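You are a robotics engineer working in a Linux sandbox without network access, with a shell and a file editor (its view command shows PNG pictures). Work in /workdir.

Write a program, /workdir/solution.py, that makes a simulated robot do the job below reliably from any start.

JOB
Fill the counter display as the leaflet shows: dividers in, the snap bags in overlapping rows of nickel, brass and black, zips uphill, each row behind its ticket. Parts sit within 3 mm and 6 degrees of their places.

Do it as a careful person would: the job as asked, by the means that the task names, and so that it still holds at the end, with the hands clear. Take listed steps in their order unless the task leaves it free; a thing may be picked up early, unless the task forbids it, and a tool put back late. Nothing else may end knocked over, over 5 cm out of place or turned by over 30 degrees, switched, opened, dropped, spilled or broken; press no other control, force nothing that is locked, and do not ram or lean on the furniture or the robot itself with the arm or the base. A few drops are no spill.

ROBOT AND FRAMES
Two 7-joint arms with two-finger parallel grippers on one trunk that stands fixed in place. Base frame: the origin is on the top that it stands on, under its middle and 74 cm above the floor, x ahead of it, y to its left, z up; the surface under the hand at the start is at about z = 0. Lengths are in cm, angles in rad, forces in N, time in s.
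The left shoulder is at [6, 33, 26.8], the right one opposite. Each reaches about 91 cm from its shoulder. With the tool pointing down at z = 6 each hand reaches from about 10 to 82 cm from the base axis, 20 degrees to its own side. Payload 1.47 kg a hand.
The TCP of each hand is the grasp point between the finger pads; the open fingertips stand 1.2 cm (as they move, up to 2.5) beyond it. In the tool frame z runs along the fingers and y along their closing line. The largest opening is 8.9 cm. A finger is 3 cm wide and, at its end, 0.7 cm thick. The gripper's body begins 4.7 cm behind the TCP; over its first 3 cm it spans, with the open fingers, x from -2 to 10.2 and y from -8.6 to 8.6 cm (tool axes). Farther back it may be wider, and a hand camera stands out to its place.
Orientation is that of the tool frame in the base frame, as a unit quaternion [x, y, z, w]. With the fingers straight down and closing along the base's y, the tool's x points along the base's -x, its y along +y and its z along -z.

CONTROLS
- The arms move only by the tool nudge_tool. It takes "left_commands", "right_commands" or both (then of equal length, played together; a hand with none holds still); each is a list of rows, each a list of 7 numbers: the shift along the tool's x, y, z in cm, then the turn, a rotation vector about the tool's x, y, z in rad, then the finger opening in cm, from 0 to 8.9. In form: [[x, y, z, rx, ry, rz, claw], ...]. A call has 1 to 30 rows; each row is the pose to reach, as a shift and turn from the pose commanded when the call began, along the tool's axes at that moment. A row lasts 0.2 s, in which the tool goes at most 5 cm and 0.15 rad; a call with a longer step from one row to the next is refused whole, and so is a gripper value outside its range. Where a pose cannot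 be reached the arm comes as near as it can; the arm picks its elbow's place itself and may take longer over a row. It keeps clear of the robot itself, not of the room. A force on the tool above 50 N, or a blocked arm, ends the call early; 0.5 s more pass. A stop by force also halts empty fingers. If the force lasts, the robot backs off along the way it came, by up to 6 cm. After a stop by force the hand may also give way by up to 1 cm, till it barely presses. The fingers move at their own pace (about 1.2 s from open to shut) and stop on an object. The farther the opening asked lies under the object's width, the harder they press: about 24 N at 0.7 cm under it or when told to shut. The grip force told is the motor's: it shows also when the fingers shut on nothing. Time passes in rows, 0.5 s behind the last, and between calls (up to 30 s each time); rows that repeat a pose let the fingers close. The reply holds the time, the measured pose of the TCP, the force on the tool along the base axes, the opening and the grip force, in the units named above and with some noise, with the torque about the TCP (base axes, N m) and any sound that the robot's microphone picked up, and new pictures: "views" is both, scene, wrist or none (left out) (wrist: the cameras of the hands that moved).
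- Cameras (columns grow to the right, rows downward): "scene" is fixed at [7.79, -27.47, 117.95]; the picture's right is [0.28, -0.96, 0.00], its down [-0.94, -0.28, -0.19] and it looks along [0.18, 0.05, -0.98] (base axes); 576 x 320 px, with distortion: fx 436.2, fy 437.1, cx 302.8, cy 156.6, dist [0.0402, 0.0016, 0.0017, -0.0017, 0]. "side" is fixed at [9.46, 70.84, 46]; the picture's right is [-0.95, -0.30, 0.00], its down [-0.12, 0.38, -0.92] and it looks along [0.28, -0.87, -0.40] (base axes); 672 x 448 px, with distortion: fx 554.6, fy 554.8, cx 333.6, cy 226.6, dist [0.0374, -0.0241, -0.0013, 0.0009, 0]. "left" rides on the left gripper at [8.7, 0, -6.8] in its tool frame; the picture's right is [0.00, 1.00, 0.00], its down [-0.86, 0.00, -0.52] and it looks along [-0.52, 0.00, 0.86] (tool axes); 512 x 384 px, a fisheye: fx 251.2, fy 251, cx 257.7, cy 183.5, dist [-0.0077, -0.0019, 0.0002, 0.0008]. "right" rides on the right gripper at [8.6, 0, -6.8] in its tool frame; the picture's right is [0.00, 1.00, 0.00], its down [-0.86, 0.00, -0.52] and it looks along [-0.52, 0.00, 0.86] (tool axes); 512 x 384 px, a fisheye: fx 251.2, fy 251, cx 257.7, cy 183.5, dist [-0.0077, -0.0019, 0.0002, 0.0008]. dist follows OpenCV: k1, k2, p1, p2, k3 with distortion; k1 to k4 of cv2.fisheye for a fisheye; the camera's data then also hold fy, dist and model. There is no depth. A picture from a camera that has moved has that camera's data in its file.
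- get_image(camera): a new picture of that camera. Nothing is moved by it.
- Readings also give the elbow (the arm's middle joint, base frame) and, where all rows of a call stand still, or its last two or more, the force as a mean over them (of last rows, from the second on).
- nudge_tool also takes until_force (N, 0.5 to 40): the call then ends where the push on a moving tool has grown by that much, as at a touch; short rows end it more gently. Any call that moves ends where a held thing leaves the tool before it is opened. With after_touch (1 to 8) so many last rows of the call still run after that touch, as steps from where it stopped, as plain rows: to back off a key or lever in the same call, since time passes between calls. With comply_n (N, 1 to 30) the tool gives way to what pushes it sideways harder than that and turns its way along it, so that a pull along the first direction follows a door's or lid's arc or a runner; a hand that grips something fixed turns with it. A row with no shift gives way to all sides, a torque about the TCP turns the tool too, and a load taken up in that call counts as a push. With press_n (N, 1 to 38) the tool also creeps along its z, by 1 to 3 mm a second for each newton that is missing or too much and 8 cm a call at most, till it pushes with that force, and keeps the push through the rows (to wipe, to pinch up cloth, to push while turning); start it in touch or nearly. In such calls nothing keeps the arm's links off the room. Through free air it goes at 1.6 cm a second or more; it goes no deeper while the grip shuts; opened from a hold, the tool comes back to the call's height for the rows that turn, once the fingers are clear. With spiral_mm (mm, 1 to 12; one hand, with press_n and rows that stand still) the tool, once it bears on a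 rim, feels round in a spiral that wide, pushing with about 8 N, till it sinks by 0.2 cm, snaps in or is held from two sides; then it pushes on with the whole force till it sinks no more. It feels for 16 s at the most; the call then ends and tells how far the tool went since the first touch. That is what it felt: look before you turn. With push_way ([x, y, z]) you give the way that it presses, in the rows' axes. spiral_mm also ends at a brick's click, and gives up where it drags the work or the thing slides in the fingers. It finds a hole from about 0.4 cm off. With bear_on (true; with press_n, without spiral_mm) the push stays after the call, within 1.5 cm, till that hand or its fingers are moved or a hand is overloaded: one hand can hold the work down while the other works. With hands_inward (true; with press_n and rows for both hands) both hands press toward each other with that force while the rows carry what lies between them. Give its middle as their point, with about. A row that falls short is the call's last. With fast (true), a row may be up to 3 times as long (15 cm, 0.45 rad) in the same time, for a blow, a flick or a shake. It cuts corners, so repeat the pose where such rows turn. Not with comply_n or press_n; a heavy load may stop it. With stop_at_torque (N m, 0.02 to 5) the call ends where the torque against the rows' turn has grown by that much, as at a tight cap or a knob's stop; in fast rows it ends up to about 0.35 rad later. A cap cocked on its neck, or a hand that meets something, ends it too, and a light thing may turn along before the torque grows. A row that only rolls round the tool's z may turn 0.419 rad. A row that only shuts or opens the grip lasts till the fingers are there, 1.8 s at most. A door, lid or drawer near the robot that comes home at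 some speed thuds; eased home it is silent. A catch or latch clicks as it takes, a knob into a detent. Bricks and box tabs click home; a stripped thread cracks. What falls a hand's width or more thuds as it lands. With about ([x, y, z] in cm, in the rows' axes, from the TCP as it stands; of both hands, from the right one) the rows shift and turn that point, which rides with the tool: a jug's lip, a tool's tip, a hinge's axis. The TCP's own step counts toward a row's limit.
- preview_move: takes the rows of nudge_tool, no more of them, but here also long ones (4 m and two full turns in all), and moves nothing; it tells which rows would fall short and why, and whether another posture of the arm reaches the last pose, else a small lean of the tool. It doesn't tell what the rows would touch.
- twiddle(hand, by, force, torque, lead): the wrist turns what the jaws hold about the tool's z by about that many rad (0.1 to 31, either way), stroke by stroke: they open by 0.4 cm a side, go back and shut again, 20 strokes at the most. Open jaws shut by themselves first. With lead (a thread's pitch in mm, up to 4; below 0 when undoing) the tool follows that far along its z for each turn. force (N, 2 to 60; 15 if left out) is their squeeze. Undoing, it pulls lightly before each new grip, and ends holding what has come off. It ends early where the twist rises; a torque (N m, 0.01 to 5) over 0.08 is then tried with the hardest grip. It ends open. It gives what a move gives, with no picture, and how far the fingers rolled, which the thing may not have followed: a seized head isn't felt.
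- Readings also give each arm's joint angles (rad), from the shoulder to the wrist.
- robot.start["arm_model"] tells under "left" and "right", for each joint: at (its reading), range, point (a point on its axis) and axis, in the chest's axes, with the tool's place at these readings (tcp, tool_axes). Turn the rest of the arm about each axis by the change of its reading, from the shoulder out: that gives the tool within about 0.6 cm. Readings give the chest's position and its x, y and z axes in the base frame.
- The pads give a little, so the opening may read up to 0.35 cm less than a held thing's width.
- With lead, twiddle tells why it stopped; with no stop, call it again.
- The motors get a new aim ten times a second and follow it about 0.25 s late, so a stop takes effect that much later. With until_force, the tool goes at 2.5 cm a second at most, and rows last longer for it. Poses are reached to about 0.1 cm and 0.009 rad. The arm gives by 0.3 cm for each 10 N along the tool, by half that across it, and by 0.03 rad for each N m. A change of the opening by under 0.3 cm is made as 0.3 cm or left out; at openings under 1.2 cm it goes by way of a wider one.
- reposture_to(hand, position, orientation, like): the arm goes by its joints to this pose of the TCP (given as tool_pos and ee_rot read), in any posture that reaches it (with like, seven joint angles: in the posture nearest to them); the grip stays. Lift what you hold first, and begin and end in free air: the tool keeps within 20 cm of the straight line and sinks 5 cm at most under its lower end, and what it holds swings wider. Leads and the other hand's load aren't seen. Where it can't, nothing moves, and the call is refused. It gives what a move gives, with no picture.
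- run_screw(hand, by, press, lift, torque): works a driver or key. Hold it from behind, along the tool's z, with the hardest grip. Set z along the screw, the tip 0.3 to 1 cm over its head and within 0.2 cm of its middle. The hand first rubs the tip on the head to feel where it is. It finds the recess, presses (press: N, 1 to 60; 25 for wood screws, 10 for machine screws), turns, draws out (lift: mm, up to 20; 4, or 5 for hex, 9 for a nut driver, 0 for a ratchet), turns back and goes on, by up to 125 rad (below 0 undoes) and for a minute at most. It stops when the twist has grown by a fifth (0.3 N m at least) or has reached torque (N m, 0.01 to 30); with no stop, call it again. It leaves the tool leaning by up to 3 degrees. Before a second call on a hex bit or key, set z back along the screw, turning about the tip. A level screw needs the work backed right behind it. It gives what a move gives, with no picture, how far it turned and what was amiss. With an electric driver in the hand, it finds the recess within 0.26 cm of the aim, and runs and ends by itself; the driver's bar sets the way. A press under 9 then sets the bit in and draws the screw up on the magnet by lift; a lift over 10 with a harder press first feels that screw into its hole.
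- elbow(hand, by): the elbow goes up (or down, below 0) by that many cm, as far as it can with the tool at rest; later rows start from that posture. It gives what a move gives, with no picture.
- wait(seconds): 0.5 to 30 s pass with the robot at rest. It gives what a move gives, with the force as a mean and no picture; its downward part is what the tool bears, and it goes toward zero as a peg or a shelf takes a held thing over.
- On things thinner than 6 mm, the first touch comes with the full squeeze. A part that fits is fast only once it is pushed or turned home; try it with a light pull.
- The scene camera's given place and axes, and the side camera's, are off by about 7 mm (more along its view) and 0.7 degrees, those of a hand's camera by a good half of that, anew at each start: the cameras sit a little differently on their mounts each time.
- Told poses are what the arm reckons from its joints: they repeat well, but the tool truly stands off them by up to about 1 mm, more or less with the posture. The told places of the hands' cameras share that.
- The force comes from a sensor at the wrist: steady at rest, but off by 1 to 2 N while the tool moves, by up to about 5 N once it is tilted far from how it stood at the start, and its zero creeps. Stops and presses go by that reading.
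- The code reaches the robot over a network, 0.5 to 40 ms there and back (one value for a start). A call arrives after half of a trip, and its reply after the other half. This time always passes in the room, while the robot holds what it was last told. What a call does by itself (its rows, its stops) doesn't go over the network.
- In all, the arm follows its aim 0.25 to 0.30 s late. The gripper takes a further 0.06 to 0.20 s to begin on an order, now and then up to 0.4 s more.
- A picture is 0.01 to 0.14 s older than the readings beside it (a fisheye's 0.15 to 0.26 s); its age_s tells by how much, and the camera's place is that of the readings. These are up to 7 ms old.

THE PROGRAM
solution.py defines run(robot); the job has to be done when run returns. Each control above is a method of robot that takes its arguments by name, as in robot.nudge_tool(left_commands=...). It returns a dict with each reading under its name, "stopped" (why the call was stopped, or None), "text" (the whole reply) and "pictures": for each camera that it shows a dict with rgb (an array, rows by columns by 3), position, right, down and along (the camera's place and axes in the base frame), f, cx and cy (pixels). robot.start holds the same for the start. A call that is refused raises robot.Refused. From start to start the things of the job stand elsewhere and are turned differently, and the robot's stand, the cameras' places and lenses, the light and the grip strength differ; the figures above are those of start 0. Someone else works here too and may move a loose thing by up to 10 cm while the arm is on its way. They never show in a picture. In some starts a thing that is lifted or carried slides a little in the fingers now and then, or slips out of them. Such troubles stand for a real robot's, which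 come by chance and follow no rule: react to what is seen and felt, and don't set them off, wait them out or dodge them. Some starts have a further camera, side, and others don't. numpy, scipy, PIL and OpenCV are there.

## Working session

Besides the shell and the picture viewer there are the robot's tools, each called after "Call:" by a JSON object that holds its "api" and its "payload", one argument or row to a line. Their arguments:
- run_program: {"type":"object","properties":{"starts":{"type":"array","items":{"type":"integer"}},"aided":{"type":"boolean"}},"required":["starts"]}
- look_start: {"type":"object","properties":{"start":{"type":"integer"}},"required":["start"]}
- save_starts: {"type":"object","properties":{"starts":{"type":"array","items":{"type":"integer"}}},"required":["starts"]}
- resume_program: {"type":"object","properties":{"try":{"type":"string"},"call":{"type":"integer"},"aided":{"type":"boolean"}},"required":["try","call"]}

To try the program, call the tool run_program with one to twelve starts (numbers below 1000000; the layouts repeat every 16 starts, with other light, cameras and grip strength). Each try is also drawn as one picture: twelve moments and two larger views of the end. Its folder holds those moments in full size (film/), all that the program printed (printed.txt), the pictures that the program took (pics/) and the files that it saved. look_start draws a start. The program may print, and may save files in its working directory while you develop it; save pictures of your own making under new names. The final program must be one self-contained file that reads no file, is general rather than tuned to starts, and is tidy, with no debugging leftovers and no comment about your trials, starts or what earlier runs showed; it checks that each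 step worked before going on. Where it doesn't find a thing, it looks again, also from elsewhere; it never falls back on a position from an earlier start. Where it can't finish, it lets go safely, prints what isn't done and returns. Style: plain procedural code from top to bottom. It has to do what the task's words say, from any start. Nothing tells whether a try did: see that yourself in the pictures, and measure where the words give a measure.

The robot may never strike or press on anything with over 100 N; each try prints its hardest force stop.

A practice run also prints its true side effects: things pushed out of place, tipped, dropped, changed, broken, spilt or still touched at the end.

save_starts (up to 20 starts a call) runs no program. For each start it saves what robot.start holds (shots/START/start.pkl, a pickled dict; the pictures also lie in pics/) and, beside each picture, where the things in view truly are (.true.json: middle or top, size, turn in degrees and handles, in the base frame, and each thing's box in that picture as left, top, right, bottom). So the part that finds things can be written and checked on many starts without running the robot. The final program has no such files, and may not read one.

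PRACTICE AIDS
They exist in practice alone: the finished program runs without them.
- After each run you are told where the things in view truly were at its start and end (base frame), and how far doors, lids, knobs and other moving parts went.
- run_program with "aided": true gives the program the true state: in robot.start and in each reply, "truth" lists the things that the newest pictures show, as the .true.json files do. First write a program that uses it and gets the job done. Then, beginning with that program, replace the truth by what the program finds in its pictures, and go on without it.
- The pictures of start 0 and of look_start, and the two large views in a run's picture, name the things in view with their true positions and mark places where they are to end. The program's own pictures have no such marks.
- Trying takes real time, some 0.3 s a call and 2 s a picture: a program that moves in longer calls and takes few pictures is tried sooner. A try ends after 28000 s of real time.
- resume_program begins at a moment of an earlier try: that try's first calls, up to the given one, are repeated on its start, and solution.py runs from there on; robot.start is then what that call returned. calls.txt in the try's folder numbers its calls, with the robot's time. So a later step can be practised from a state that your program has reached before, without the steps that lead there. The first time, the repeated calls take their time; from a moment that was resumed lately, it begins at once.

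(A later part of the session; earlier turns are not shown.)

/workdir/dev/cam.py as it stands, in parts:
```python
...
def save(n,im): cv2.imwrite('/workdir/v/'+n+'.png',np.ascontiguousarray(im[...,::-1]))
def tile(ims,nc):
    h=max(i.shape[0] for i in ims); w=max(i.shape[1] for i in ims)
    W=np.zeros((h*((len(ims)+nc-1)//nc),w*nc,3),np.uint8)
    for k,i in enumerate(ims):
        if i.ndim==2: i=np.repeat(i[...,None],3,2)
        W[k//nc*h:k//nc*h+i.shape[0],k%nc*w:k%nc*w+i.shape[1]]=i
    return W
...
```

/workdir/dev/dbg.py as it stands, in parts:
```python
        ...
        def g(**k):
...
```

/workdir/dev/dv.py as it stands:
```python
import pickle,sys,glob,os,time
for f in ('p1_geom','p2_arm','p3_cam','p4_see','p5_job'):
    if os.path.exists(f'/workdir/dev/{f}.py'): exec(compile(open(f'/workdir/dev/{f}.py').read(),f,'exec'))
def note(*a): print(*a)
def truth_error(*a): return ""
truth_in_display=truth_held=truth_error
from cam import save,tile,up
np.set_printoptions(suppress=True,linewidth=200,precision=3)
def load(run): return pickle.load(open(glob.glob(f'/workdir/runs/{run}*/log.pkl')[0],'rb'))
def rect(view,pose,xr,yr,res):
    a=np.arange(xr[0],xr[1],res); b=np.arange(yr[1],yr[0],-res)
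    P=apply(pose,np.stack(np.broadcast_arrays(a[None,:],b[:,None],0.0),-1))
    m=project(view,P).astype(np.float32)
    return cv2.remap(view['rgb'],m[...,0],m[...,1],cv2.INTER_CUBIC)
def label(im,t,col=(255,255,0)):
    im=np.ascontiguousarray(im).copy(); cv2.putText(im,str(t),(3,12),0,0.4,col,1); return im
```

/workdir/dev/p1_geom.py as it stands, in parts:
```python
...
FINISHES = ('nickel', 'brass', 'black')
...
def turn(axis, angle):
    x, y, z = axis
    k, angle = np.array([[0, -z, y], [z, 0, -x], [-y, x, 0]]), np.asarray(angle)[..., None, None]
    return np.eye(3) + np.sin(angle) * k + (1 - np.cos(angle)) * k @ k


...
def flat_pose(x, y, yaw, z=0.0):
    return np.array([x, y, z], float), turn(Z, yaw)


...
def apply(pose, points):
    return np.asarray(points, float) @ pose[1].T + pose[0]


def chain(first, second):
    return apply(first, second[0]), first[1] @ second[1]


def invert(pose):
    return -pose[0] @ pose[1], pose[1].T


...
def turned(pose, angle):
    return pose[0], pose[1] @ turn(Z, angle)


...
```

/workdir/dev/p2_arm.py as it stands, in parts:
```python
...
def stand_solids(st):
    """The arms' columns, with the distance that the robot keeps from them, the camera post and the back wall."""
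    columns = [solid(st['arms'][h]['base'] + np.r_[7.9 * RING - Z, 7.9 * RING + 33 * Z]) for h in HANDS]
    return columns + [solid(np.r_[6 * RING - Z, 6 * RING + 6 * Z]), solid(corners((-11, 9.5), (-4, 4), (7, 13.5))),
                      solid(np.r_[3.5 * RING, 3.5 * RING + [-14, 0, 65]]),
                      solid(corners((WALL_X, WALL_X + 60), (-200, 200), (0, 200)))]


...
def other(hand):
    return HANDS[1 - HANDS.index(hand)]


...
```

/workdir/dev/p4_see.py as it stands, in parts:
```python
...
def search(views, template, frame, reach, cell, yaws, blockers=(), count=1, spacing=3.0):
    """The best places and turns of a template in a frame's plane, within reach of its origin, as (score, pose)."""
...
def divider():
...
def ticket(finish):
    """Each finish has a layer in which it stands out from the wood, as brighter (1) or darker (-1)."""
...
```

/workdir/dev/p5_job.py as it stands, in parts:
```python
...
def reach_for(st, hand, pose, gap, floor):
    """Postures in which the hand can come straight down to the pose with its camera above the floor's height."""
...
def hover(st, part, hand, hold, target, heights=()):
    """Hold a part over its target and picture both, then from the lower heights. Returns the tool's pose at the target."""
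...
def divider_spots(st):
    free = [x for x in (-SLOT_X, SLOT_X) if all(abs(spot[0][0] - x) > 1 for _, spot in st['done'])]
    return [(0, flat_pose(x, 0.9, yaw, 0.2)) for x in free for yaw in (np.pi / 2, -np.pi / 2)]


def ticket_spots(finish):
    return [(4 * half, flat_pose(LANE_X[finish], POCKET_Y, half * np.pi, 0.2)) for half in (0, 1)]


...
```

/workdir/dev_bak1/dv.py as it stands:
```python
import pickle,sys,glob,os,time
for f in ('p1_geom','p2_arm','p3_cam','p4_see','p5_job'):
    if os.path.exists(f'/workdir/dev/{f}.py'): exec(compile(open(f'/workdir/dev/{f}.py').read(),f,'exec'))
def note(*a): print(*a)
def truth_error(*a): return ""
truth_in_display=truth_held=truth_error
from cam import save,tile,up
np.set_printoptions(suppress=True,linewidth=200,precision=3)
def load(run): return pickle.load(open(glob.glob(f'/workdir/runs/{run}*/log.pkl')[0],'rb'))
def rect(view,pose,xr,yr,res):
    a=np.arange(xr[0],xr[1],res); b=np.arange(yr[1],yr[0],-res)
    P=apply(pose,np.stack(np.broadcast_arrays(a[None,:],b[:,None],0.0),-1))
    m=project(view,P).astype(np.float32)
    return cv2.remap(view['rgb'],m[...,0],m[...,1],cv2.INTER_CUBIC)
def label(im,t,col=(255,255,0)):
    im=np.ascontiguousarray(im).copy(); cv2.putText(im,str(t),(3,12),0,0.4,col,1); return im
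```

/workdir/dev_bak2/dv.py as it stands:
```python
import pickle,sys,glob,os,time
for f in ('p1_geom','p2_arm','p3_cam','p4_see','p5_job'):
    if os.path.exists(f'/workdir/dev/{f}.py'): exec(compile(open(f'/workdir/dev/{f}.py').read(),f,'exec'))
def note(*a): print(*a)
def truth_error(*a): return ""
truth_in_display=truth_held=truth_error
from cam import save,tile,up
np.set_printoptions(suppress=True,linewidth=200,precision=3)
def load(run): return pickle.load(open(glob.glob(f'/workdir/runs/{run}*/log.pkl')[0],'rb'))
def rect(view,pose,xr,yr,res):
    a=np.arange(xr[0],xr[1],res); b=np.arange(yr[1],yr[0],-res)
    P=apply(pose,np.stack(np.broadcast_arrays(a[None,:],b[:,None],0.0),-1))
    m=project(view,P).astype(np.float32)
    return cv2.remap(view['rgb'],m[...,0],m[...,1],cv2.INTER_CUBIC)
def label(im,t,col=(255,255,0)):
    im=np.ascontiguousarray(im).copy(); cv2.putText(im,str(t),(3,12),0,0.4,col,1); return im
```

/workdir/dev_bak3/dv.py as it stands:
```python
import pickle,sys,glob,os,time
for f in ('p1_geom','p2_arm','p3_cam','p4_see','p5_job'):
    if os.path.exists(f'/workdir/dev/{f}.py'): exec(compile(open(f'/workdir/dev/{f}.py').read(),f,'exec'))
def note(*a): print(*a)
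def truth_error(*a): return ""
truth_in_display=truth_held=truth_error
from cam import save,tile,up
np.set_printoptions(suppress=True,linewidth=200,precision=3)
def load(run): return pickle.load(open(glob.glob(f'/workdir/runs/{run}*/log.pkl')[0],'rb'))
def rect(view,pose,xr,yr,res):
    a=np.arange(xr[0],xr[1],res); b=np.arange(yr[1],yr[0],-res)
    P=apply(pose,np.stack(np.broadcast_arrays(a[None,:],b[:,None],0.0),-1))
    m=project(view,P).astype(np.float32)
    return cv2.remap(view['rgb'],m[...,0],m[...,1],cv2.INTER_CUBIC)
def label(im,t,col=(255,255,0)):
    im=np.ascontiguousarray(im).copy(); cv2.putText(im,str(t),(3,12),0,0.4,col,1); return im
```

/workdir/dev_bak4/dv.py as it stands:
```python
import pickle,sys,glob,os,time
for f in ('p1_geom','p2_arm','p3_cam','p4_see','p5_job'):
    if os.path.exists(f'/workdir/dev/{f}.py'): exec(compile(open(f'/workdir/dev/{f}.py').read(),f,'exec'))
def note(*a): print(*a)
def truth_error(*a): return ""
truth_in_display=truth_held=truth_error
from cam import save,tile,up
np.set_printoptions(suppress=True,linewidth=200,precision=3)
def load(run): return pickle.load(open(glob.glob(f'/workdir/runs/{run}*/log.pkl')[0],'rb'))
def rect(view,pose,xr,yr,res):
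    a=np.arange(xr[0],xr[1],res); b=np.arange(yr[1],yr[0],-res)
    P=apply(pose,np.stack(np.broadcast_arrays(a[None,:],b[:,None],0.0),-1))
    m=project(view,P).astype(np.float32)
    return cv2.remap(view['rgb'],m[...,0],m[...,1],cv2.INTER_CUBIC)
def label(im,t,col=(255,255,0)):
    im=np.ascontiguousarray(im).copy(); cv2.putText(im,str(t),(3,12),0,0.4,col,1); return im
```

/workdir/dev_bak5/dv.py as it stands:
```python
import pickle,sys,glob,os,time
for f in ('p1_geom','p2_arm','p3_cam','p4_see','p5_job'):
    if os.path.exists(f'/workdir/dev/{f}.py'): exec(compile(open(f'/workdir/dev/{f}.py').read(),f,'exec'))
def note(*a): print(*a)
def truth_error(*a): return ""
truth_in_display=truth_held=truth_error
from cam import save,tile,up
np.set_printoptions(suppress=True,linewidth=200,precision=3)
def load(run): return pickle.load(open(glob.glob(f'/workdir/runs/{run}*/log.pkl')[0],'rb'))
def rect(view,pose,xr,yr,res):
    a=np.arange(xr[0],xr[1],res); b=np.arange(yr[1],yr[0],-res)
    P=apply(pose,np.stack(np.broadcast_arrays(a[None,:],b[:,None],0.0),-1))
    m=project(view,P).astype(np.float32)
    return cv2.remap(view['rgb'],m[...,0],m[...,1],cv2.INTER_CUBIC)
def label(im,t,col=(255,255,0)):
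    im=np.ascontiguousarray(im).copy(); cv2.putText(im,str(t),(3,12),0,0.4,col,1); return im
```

```bash
cd /workdir; grep -v REFUSED runs/028_start61/notes.txt | sed -n '/^\[70|/,$p' | cut -c1-190 | head -40; cd dev; cat > t27.py <<'E'
exec(open('dv.py').read())
L=load('028_start61'); M=load('028_start55')
ims=[label(L[i]['view']['rgb'],'61: %d'%i) for i in (62,70,71,72)]+[label(M[i]['view']['rgb'],'55: %d'%i) for i in (14,15)]
save('a',tile(ims,3))
E
python3 t27.py; grep -n "" ../runs/028_start61/calls.txt | sed -n '440,500p' | cut -c1-120
```

```text
[70|576]   held 0.80 4 [ 0.04  0.11 -0.00] [-0.02  0.00  0.81] 0.2 TRUE [-0.06  0.02  0.09] tilt 0
[70|576]   display 1.00 [ 26.86 -21.22   0.08] -94.75
[70|579]   lower short 1.06 [-0.2, -0.6, 0.6]
[70|580]   lower short 1.06 [-0.3, -0.3, 0.7]
[70|580] STOP nudge_tool stopped in row 2 (right hand): it sank and bears again, or is held from two sides; the commanded pose is now the measured one
[70|580]   spiral [ 0.12 -0.24 -1.10] 7.2000000000000455
[70|594]   lower short 0.77 [-0.3, -0.3, 1.6]
[70|595]   lower short 0.72 [-0.4, -0.8, -0.1]
[70|595]   stands high by -0.08
[71|598]   display 1.00 [ 26.85 -21.24   0.01] -94.78
[71|598]   misfit 0.00 [0.00 0.00 0.00] [0.00 0.00 0.00] TRUE [  8.11 -10.56  10.10] yaw -0 tilt 0
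[71|598] guesses nickel ticket ['0.89 (33,-56)', '0.62 (40,30)', '0.51 (-7,-57)', '0.50 (39,-63)', '0.48 (41,-66)']
[72|602]   plate 0.91 10 [ 33.00 -55.64  -0.01] err [-0.15 -0.11] 0.5
[73|604]   plate 0.64 7 [ 32.95 -55.59   0.01] err [-0.20 -0.16] 0.2
[74|606]   plate 0.73 8 [ 32.94 -55.64   0.00] err [-0.15 -0.17] -0.1
[74|606] nickel ticket at [ 32.94 -55.64   0.00] plan ('right', array([ 0.00,  0.00, -1.00]), array([-0.70, -0.22,  0.00,  2.62, -0.00,  0.75,  0.93]))
[75|610]   plate 1.00 5 [ 32.93 -55.64   0.00] err [-0.15 -0.18] 0.3
[75|616]   gripped 0.2 24.8 [-0.2, -0.4, -0.1]
[76|626]   held 1.00 3 [ 0.10  0.00 -0.00] [-0.01 -0.00  0.03] 0.2 TRUE [0.14 0.02 0.08] tilt 0
[76|626]   display 1.00 [ 26.86 -21.36   0.02] -94.81
[77|629]   held 1.00 3 [ 0.12  0.00 -0.00] [-0.01 -0.00  0.00] 0.2 TRUE [ 0.13 -0.00  0.05] tilt 0
[77|629]   display 1.00 [ 26.86 -21.37   0.06] -94.8
[77|633]   lower short 0.04 [0.1, -0.1, 0.5]
[77|639]   lower short 0.79 [-0.3, -0.4, 1.2]
[77|640]   lower short 0.78 [-0.3, -0.7, 0.9]
[77|640]   stands high by -0.02
[78|643]   display 1.00 [ 26.82 -21.38   0.09] -94.85
[78|643]   misfit 1.00 [-0.00  0.03 -0.00] [-0.01  0.00  0.19] TRUE [ -8.14 -10.53   2.40] yaw -0 tilt 0
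440:440 577.8 s nudge_tool
441:441 579.1 s nudge_tool
442:442 580.0 s nudge_tool
443:443 587.2 s nudge_tool
444:444 588.3 s nudge_tool
445:445 589.5 s nudge_tool
446:446 590.8 s nudge_tool
447:447 592.0 s nudge_tool
448:448 593.8 s nudge_tool
449:449 594.8 s nudge_tool
450:450 595.9 s nudge_tool
451:451 596.8 s nudge_tool
452:452 597.9 s wait
453:453 597.9 s get_image
454:454 601.2 s reposture_to
455:455 602.2 s wait
456:456 602.2 s get_image
457:457 603.4 s reposture_to
458:458 604.4 s wait
459:459 604.4 s get_image
460:460 605.3 s reposture_to
461:461 606.3 s wait
462:462 606.3 s get_image
463:463 607.7 s nudge_tool
464:464 609.4 s reposture_to
465:465 609.4 s preview_move
466:466 610.4 s wait
467:467 610.4 s get_image
468:468 614.8 s nudge_tool
469:469 616.2 s nudge_tool
470:470 617.3 s nudge_tool
471:471 618.5 s nudge_tool
472:472 621.4 s reposture_to
473:473 622.7 s reposture_to
474:474 623.9 s reposture_to
475:475 625.5 s reposture_to
476:476 625.5 s preview_move
477:477 626.5 s wait
478:478 626.5 s get_image
479:479 627.7 s nudge_tool
480:480 628.8 s wait
481:481 628.8 s get_image
482:482 630.8 s nudge_tool
483:483 632.7 s nudge_tool
484:484 633.6 s nudge_tool
485:485 635.1 s nudge_tool
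486:486 636.4 s nudge_tool
487:487 637.6 s nudge_tool
488:488 639.4 s nudge_tool
489:489 640.3 s nudge_tool
490:490 641.5 s nudge_tool
491:491 642.4 s nudge_tool
492:492 643.4 s wait
493:493 643.4 s get_image
494:494 650.4 s reposture_to
```

View /workdir/v/a.png

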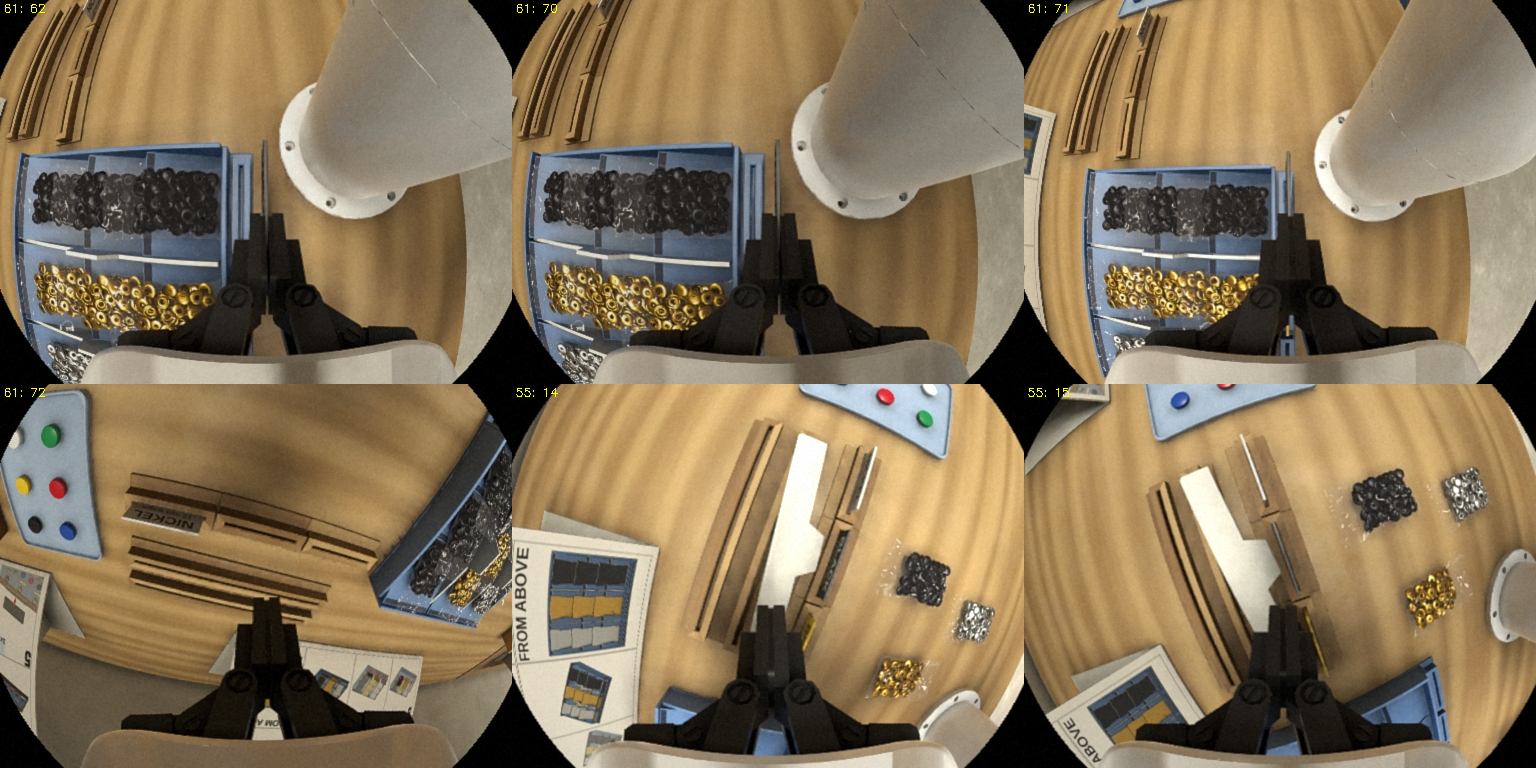

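```bash
cd /workdir
grep -h "gripped" runs/02[2-8]*/notes.txt | awk '{print $3}' | sort -n | uniq -c | tr '\n' ';'; echo; cd dev; cat > t29.py <<'E'
exec(open('dv.py').read())
class R: pass
for run in sorted(glob.glob('/workdir/runs/028*'))+['/workdir/runs/027_start41','/workdir/runs/027_start43','/workdir/runs/027_start36','/workdir/runs/022_start31']:
    st=pickle.load(open(run+'/st.pkl','rb')); st['refused']=[]; st['stand']=stand_solids(st); st['done']=[]
    h=other(st['main']); out=[]
    for part,spots in [(divider(),divider_spots(st)[:2]),(divider(),divider_spots(st)[2:])]+[(ticket(f),ticket_spots(f)) for f in FINISHES]:
        ok=sorted({round(float(np.arccos(-g[1][2,2])),2) for _,g in part['grips'] for _,t in spots if reach_for(st,h,chain(chain(st['display'],t),g),part['release'],5.3)})
        out.append(ok[:1])
    print(run[-7:],h,st['display'][0],out)
E
python3 t29.py
```

```text
     12 0.19;     34 0.2;      3 0.21;      3 0.22;      8 0.27;     15 0.28;     30 0.29;      1 0.32;      6 4.72;      6 4.73;     33 4.75;     57 4.76;     21 4.77;      2 4.79;     33 4.8;      4 4.81;      1 4.82;      3 4.84;      1 4.87;      1 4.88;
start48 left [ 28.582 -19.979   0.084] [[0.0], [0.0], [0.0], [0.0], [0.0]]
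start49 left [ 35.936 -19.461   0.047] [[0.0], [0.0], [0.0], [0.0], [0.25]]
start50 left [ 35.904 -18.179   0.196] [[0.0], [0.0], [0.0], [0.0], [0.0]]
start53 left [ 32.968 -19.673   0.147] [[0.0], [0.0], [0.0], [0.0], [0.0]]
start54 left [ 32.942 -18.26    0.132] [[0.0], [0.0], [0.0], [0.0], [0.0]]
start55 left [ 31.52  -18.351   0.063] [[0.0], [0.0], [0.0], [0.0], [0.0]]
start56 left [ 36.889 -20.84    0.114] [[0.0], [0.0], [0.0], [0.0], [0.0]]
start58 left [ 27.052 -20.379   0.085] [[0.0], [0.0], [0.0], [0.0], [0.5]]
start60 left [ 38.702 -17.574   0.004] [[0.0], [0.0], [0.25], [0.0], [0.0]]
start61 left [ 26.839 -21.374   0.073] [[0.0], [0.0], [0.0], [0.0], [0.5]]
start62 left [ 30.011 -20.55    0.165] [[0.0], [0.0], [0.0], [0.0], [0.0]]
start67 right [27.879 55.529  0.162] [[], [], [], [], []]
start41 left [ 33.819 -19.481   0.104] [[0.0], [0.0], [0.0], [0.0], [0.0]]
start43 left [ 27.382 -20.237   0.057] [[0.0], [0.0], [0.0], [0.0], [0.5]]
start36 left [ 27.383 -19.324   0.188] [[0.0], [0.0], [0.0], [0.0], [0.0]]
start31 left [ 36.613 -20.      0.052] [[0.0], [0.0], [0.0], [0.25], [0.5]]
```

```bash
cd /workdir/dev; cat > t30.py <<'E'
exec(open('dv.py').read())
import re
ims=[]
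for run in sorted(glob.glob('/workdir/runs/028*')):
    name=run.split('/')[-1]; L=load(name)
    for line in open(run+'/notes.txt'):
        m=re.match(r"\[(\d+)\|\d+\] (\w+) ticket at \[([^\]]*)\]",line)
        if m:
            i=int(m.group(1)); v=L[i]['view']; part=ticket(m.group(2)); p=np.array(m.group(3).split(),float)
            t=[t for t in L[i]['truth'] if t['name']==part['name']][0]
            P=flat_pose(*p[:2],np.radians(t['yaw']))
            if apply(invert(P),v['camera'][0])[1]>0: P=turned(P,np.pi)
            F=chain(P,(2.2*Z,turn(X,np.pi/2)))
            ims.append(label(rect(v,F,(-3.6,3.6),(-2.2,2.2),0.035),name[-2:]))
save('a',tile(ims[:35],7))
E
python3 t30.py; grep -n "def tile" -A8 cam.py
```

```text
22:def tile(ims,nc):
23-    h=max(i.shape[0] for i in ims); w=max(i.shape[1] for i in ims)
24-    W=np.zeros((h*((len(ims)+nc-1)//nc),w*nc,3),np.uint8)
25-    for k,i in enumerate(ims):
26-        if i.ndim==2: i=np.repeat(i[...,None],3,2)
27-        W[k//nc*h:k//nc*h+i.shape[0],k%nc*w:k%nc*w+i.shape[1]]=i
28-    return W
29-def up(im,f): return cv2.resize(im,None,fx=f,fy=f,interpolation=cv2.INTER_CUBIC)
30-def ray(c,px):
```

View /workdir/v/a.png

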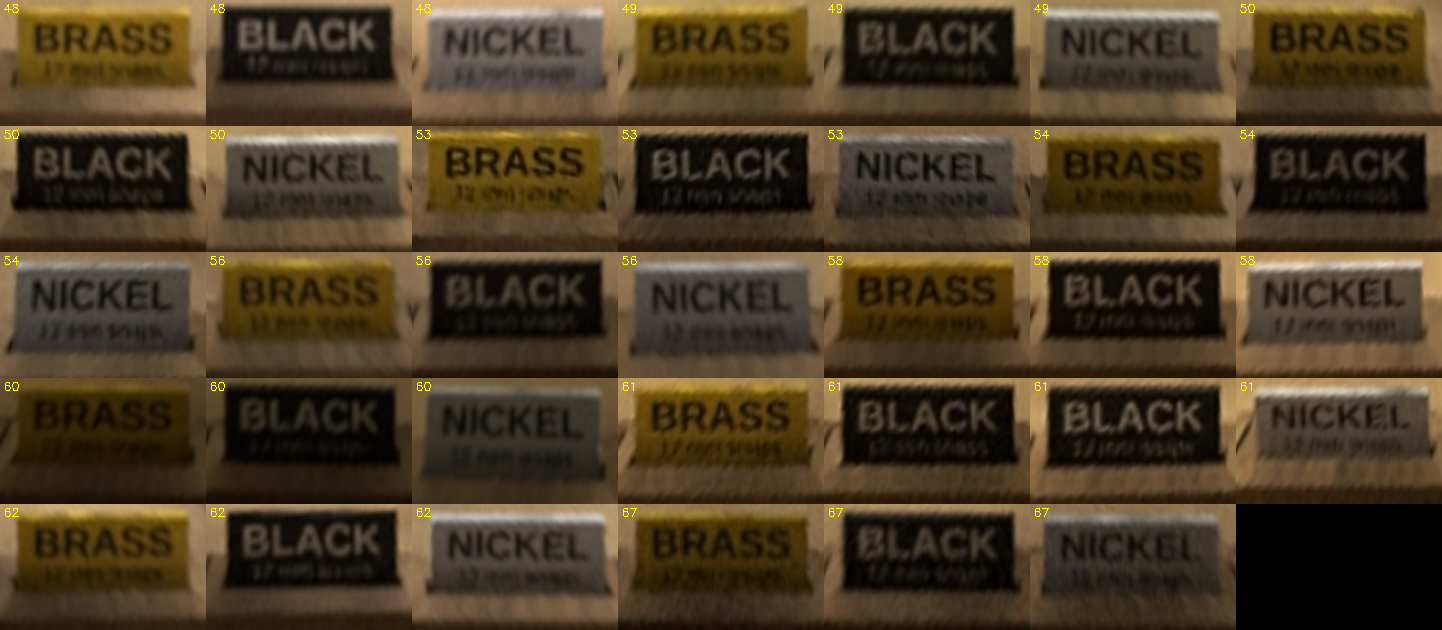

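```bash
cd /workdir; cat > dev/t31.py <<'E'
import re,glob,sys,numpy as np
np.set_printoptions(suppress=True,precision=2,linewidth=200)
D={}
for f in sorted(sum([glob.glob('/workdir/runs/%s*/notes.txt'%a) for a in sys.argv[1:]],[])):
    kind=None
    for l in open(f):
        m=re.match(r"\[\d+\|\d+\] (.*) at \[.*plan",l)
        if m: kind=m.group(1)
        m=re.search(r"misfit (\S+) \[([^\]]*)\] \[([^\]]*)\] TRUE \[([^\]]*)\] yaw (\S+) tilt (\S+)",l)
        if m: D.setdefault(kind,[]).append([float(m.group(1)),*map(float,m.group(2).split()),*map(float,m.group(3).split()),*map(float,m.group(4).split()),float(m.group(5)),float(m.group(6))])
for k,v in D.items():
    v=np.array(v); print(k,len(v),'score',np.percentile(v[:,0],[0,5,50]),'x',np.percentile(v[:,1],[0,50,100]),'y',np.percentile(v[:,2],[0,5,50,95,100]),'yaw',np.percentile(v[:,6],[0,100]))
    if 'bag' in k:
        ex=v[:,7]-{'n':-8.26,'r':0,'l':8.26}[k[0] if k[0]=='n' else k[1]]; ey=[min((y-t for t in (6.55,0.75,-5.05)),key=abs) for y in v[:,8]]
        print('   true ex',np.percentile(ex,[0,5,50,95,100]),'ey',np.percentile(ey,[0,5,50,95,100]),'yaw',np.percentile(v[:,10],[0,100]))
E
python3 dev/t31.py 027 028
```

```text
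divider 34 score [0.6 1.  1. ] x [-0.12 -0.01  0.07] y [-0.04 -0.02  0.01  0.05  0.09] yaw [-0.41  0.24]
nickel bag 46 score [0.4  0.45 0.51] x [-0.35  0.08  0.45] y [-0.2 -0.2  0.4  0.6  0.9] yaw [-4.  4.]
   true ex [-0.15 -0.11  0.02  0.1   0.16] ey [-0.14 -0.11 -0.01  0.12  0.14] yaw [-1.  1.]
brass bag 45 score [0.41 0.43 0.56] x [-0.4  -0.05  0.15] y [0.5  0.55 0.65 0.7  0.75] yaw [-10.   7.]
   true ex [-0.16 -0.1  -0.02  0.07  0.19] ey [-0.07 -0.05 -0.01  0.06  0.09] yaw [-1.  1.]
black bag 44 score [0.42 0.45 0.5 ] x [-0.4  -0.03  0.25] y [-0.3  -0.19  0.32  0.55  0.6 ] yaw [-6.  3.]
   true ex [-0.17 -0.14 -0.05  0.06  0.17] ey [-0.09 -0.06  0.    0.1   0.12] yaw [-1.  1.]
brass ticket 14 score [1. 1. 1.] x [ 0. -0.  0.] y [-0.03 -0.02  0.04  0.07  0.07] yaw [-0.59  0.33]
black ticket 14 score [0.  0.  0.8] x [0.   0.   0.01] y [-0.11 -0.11  0.01  0.21  0.23] yaw [-5.04  1.7 ]
nickel ticket 14 score [1. 1. 1.] x [ 0. -0.  0.] y [-0.02 -0.01  0.06  0.17  0.18] yaw [-0.42  0.34]
```

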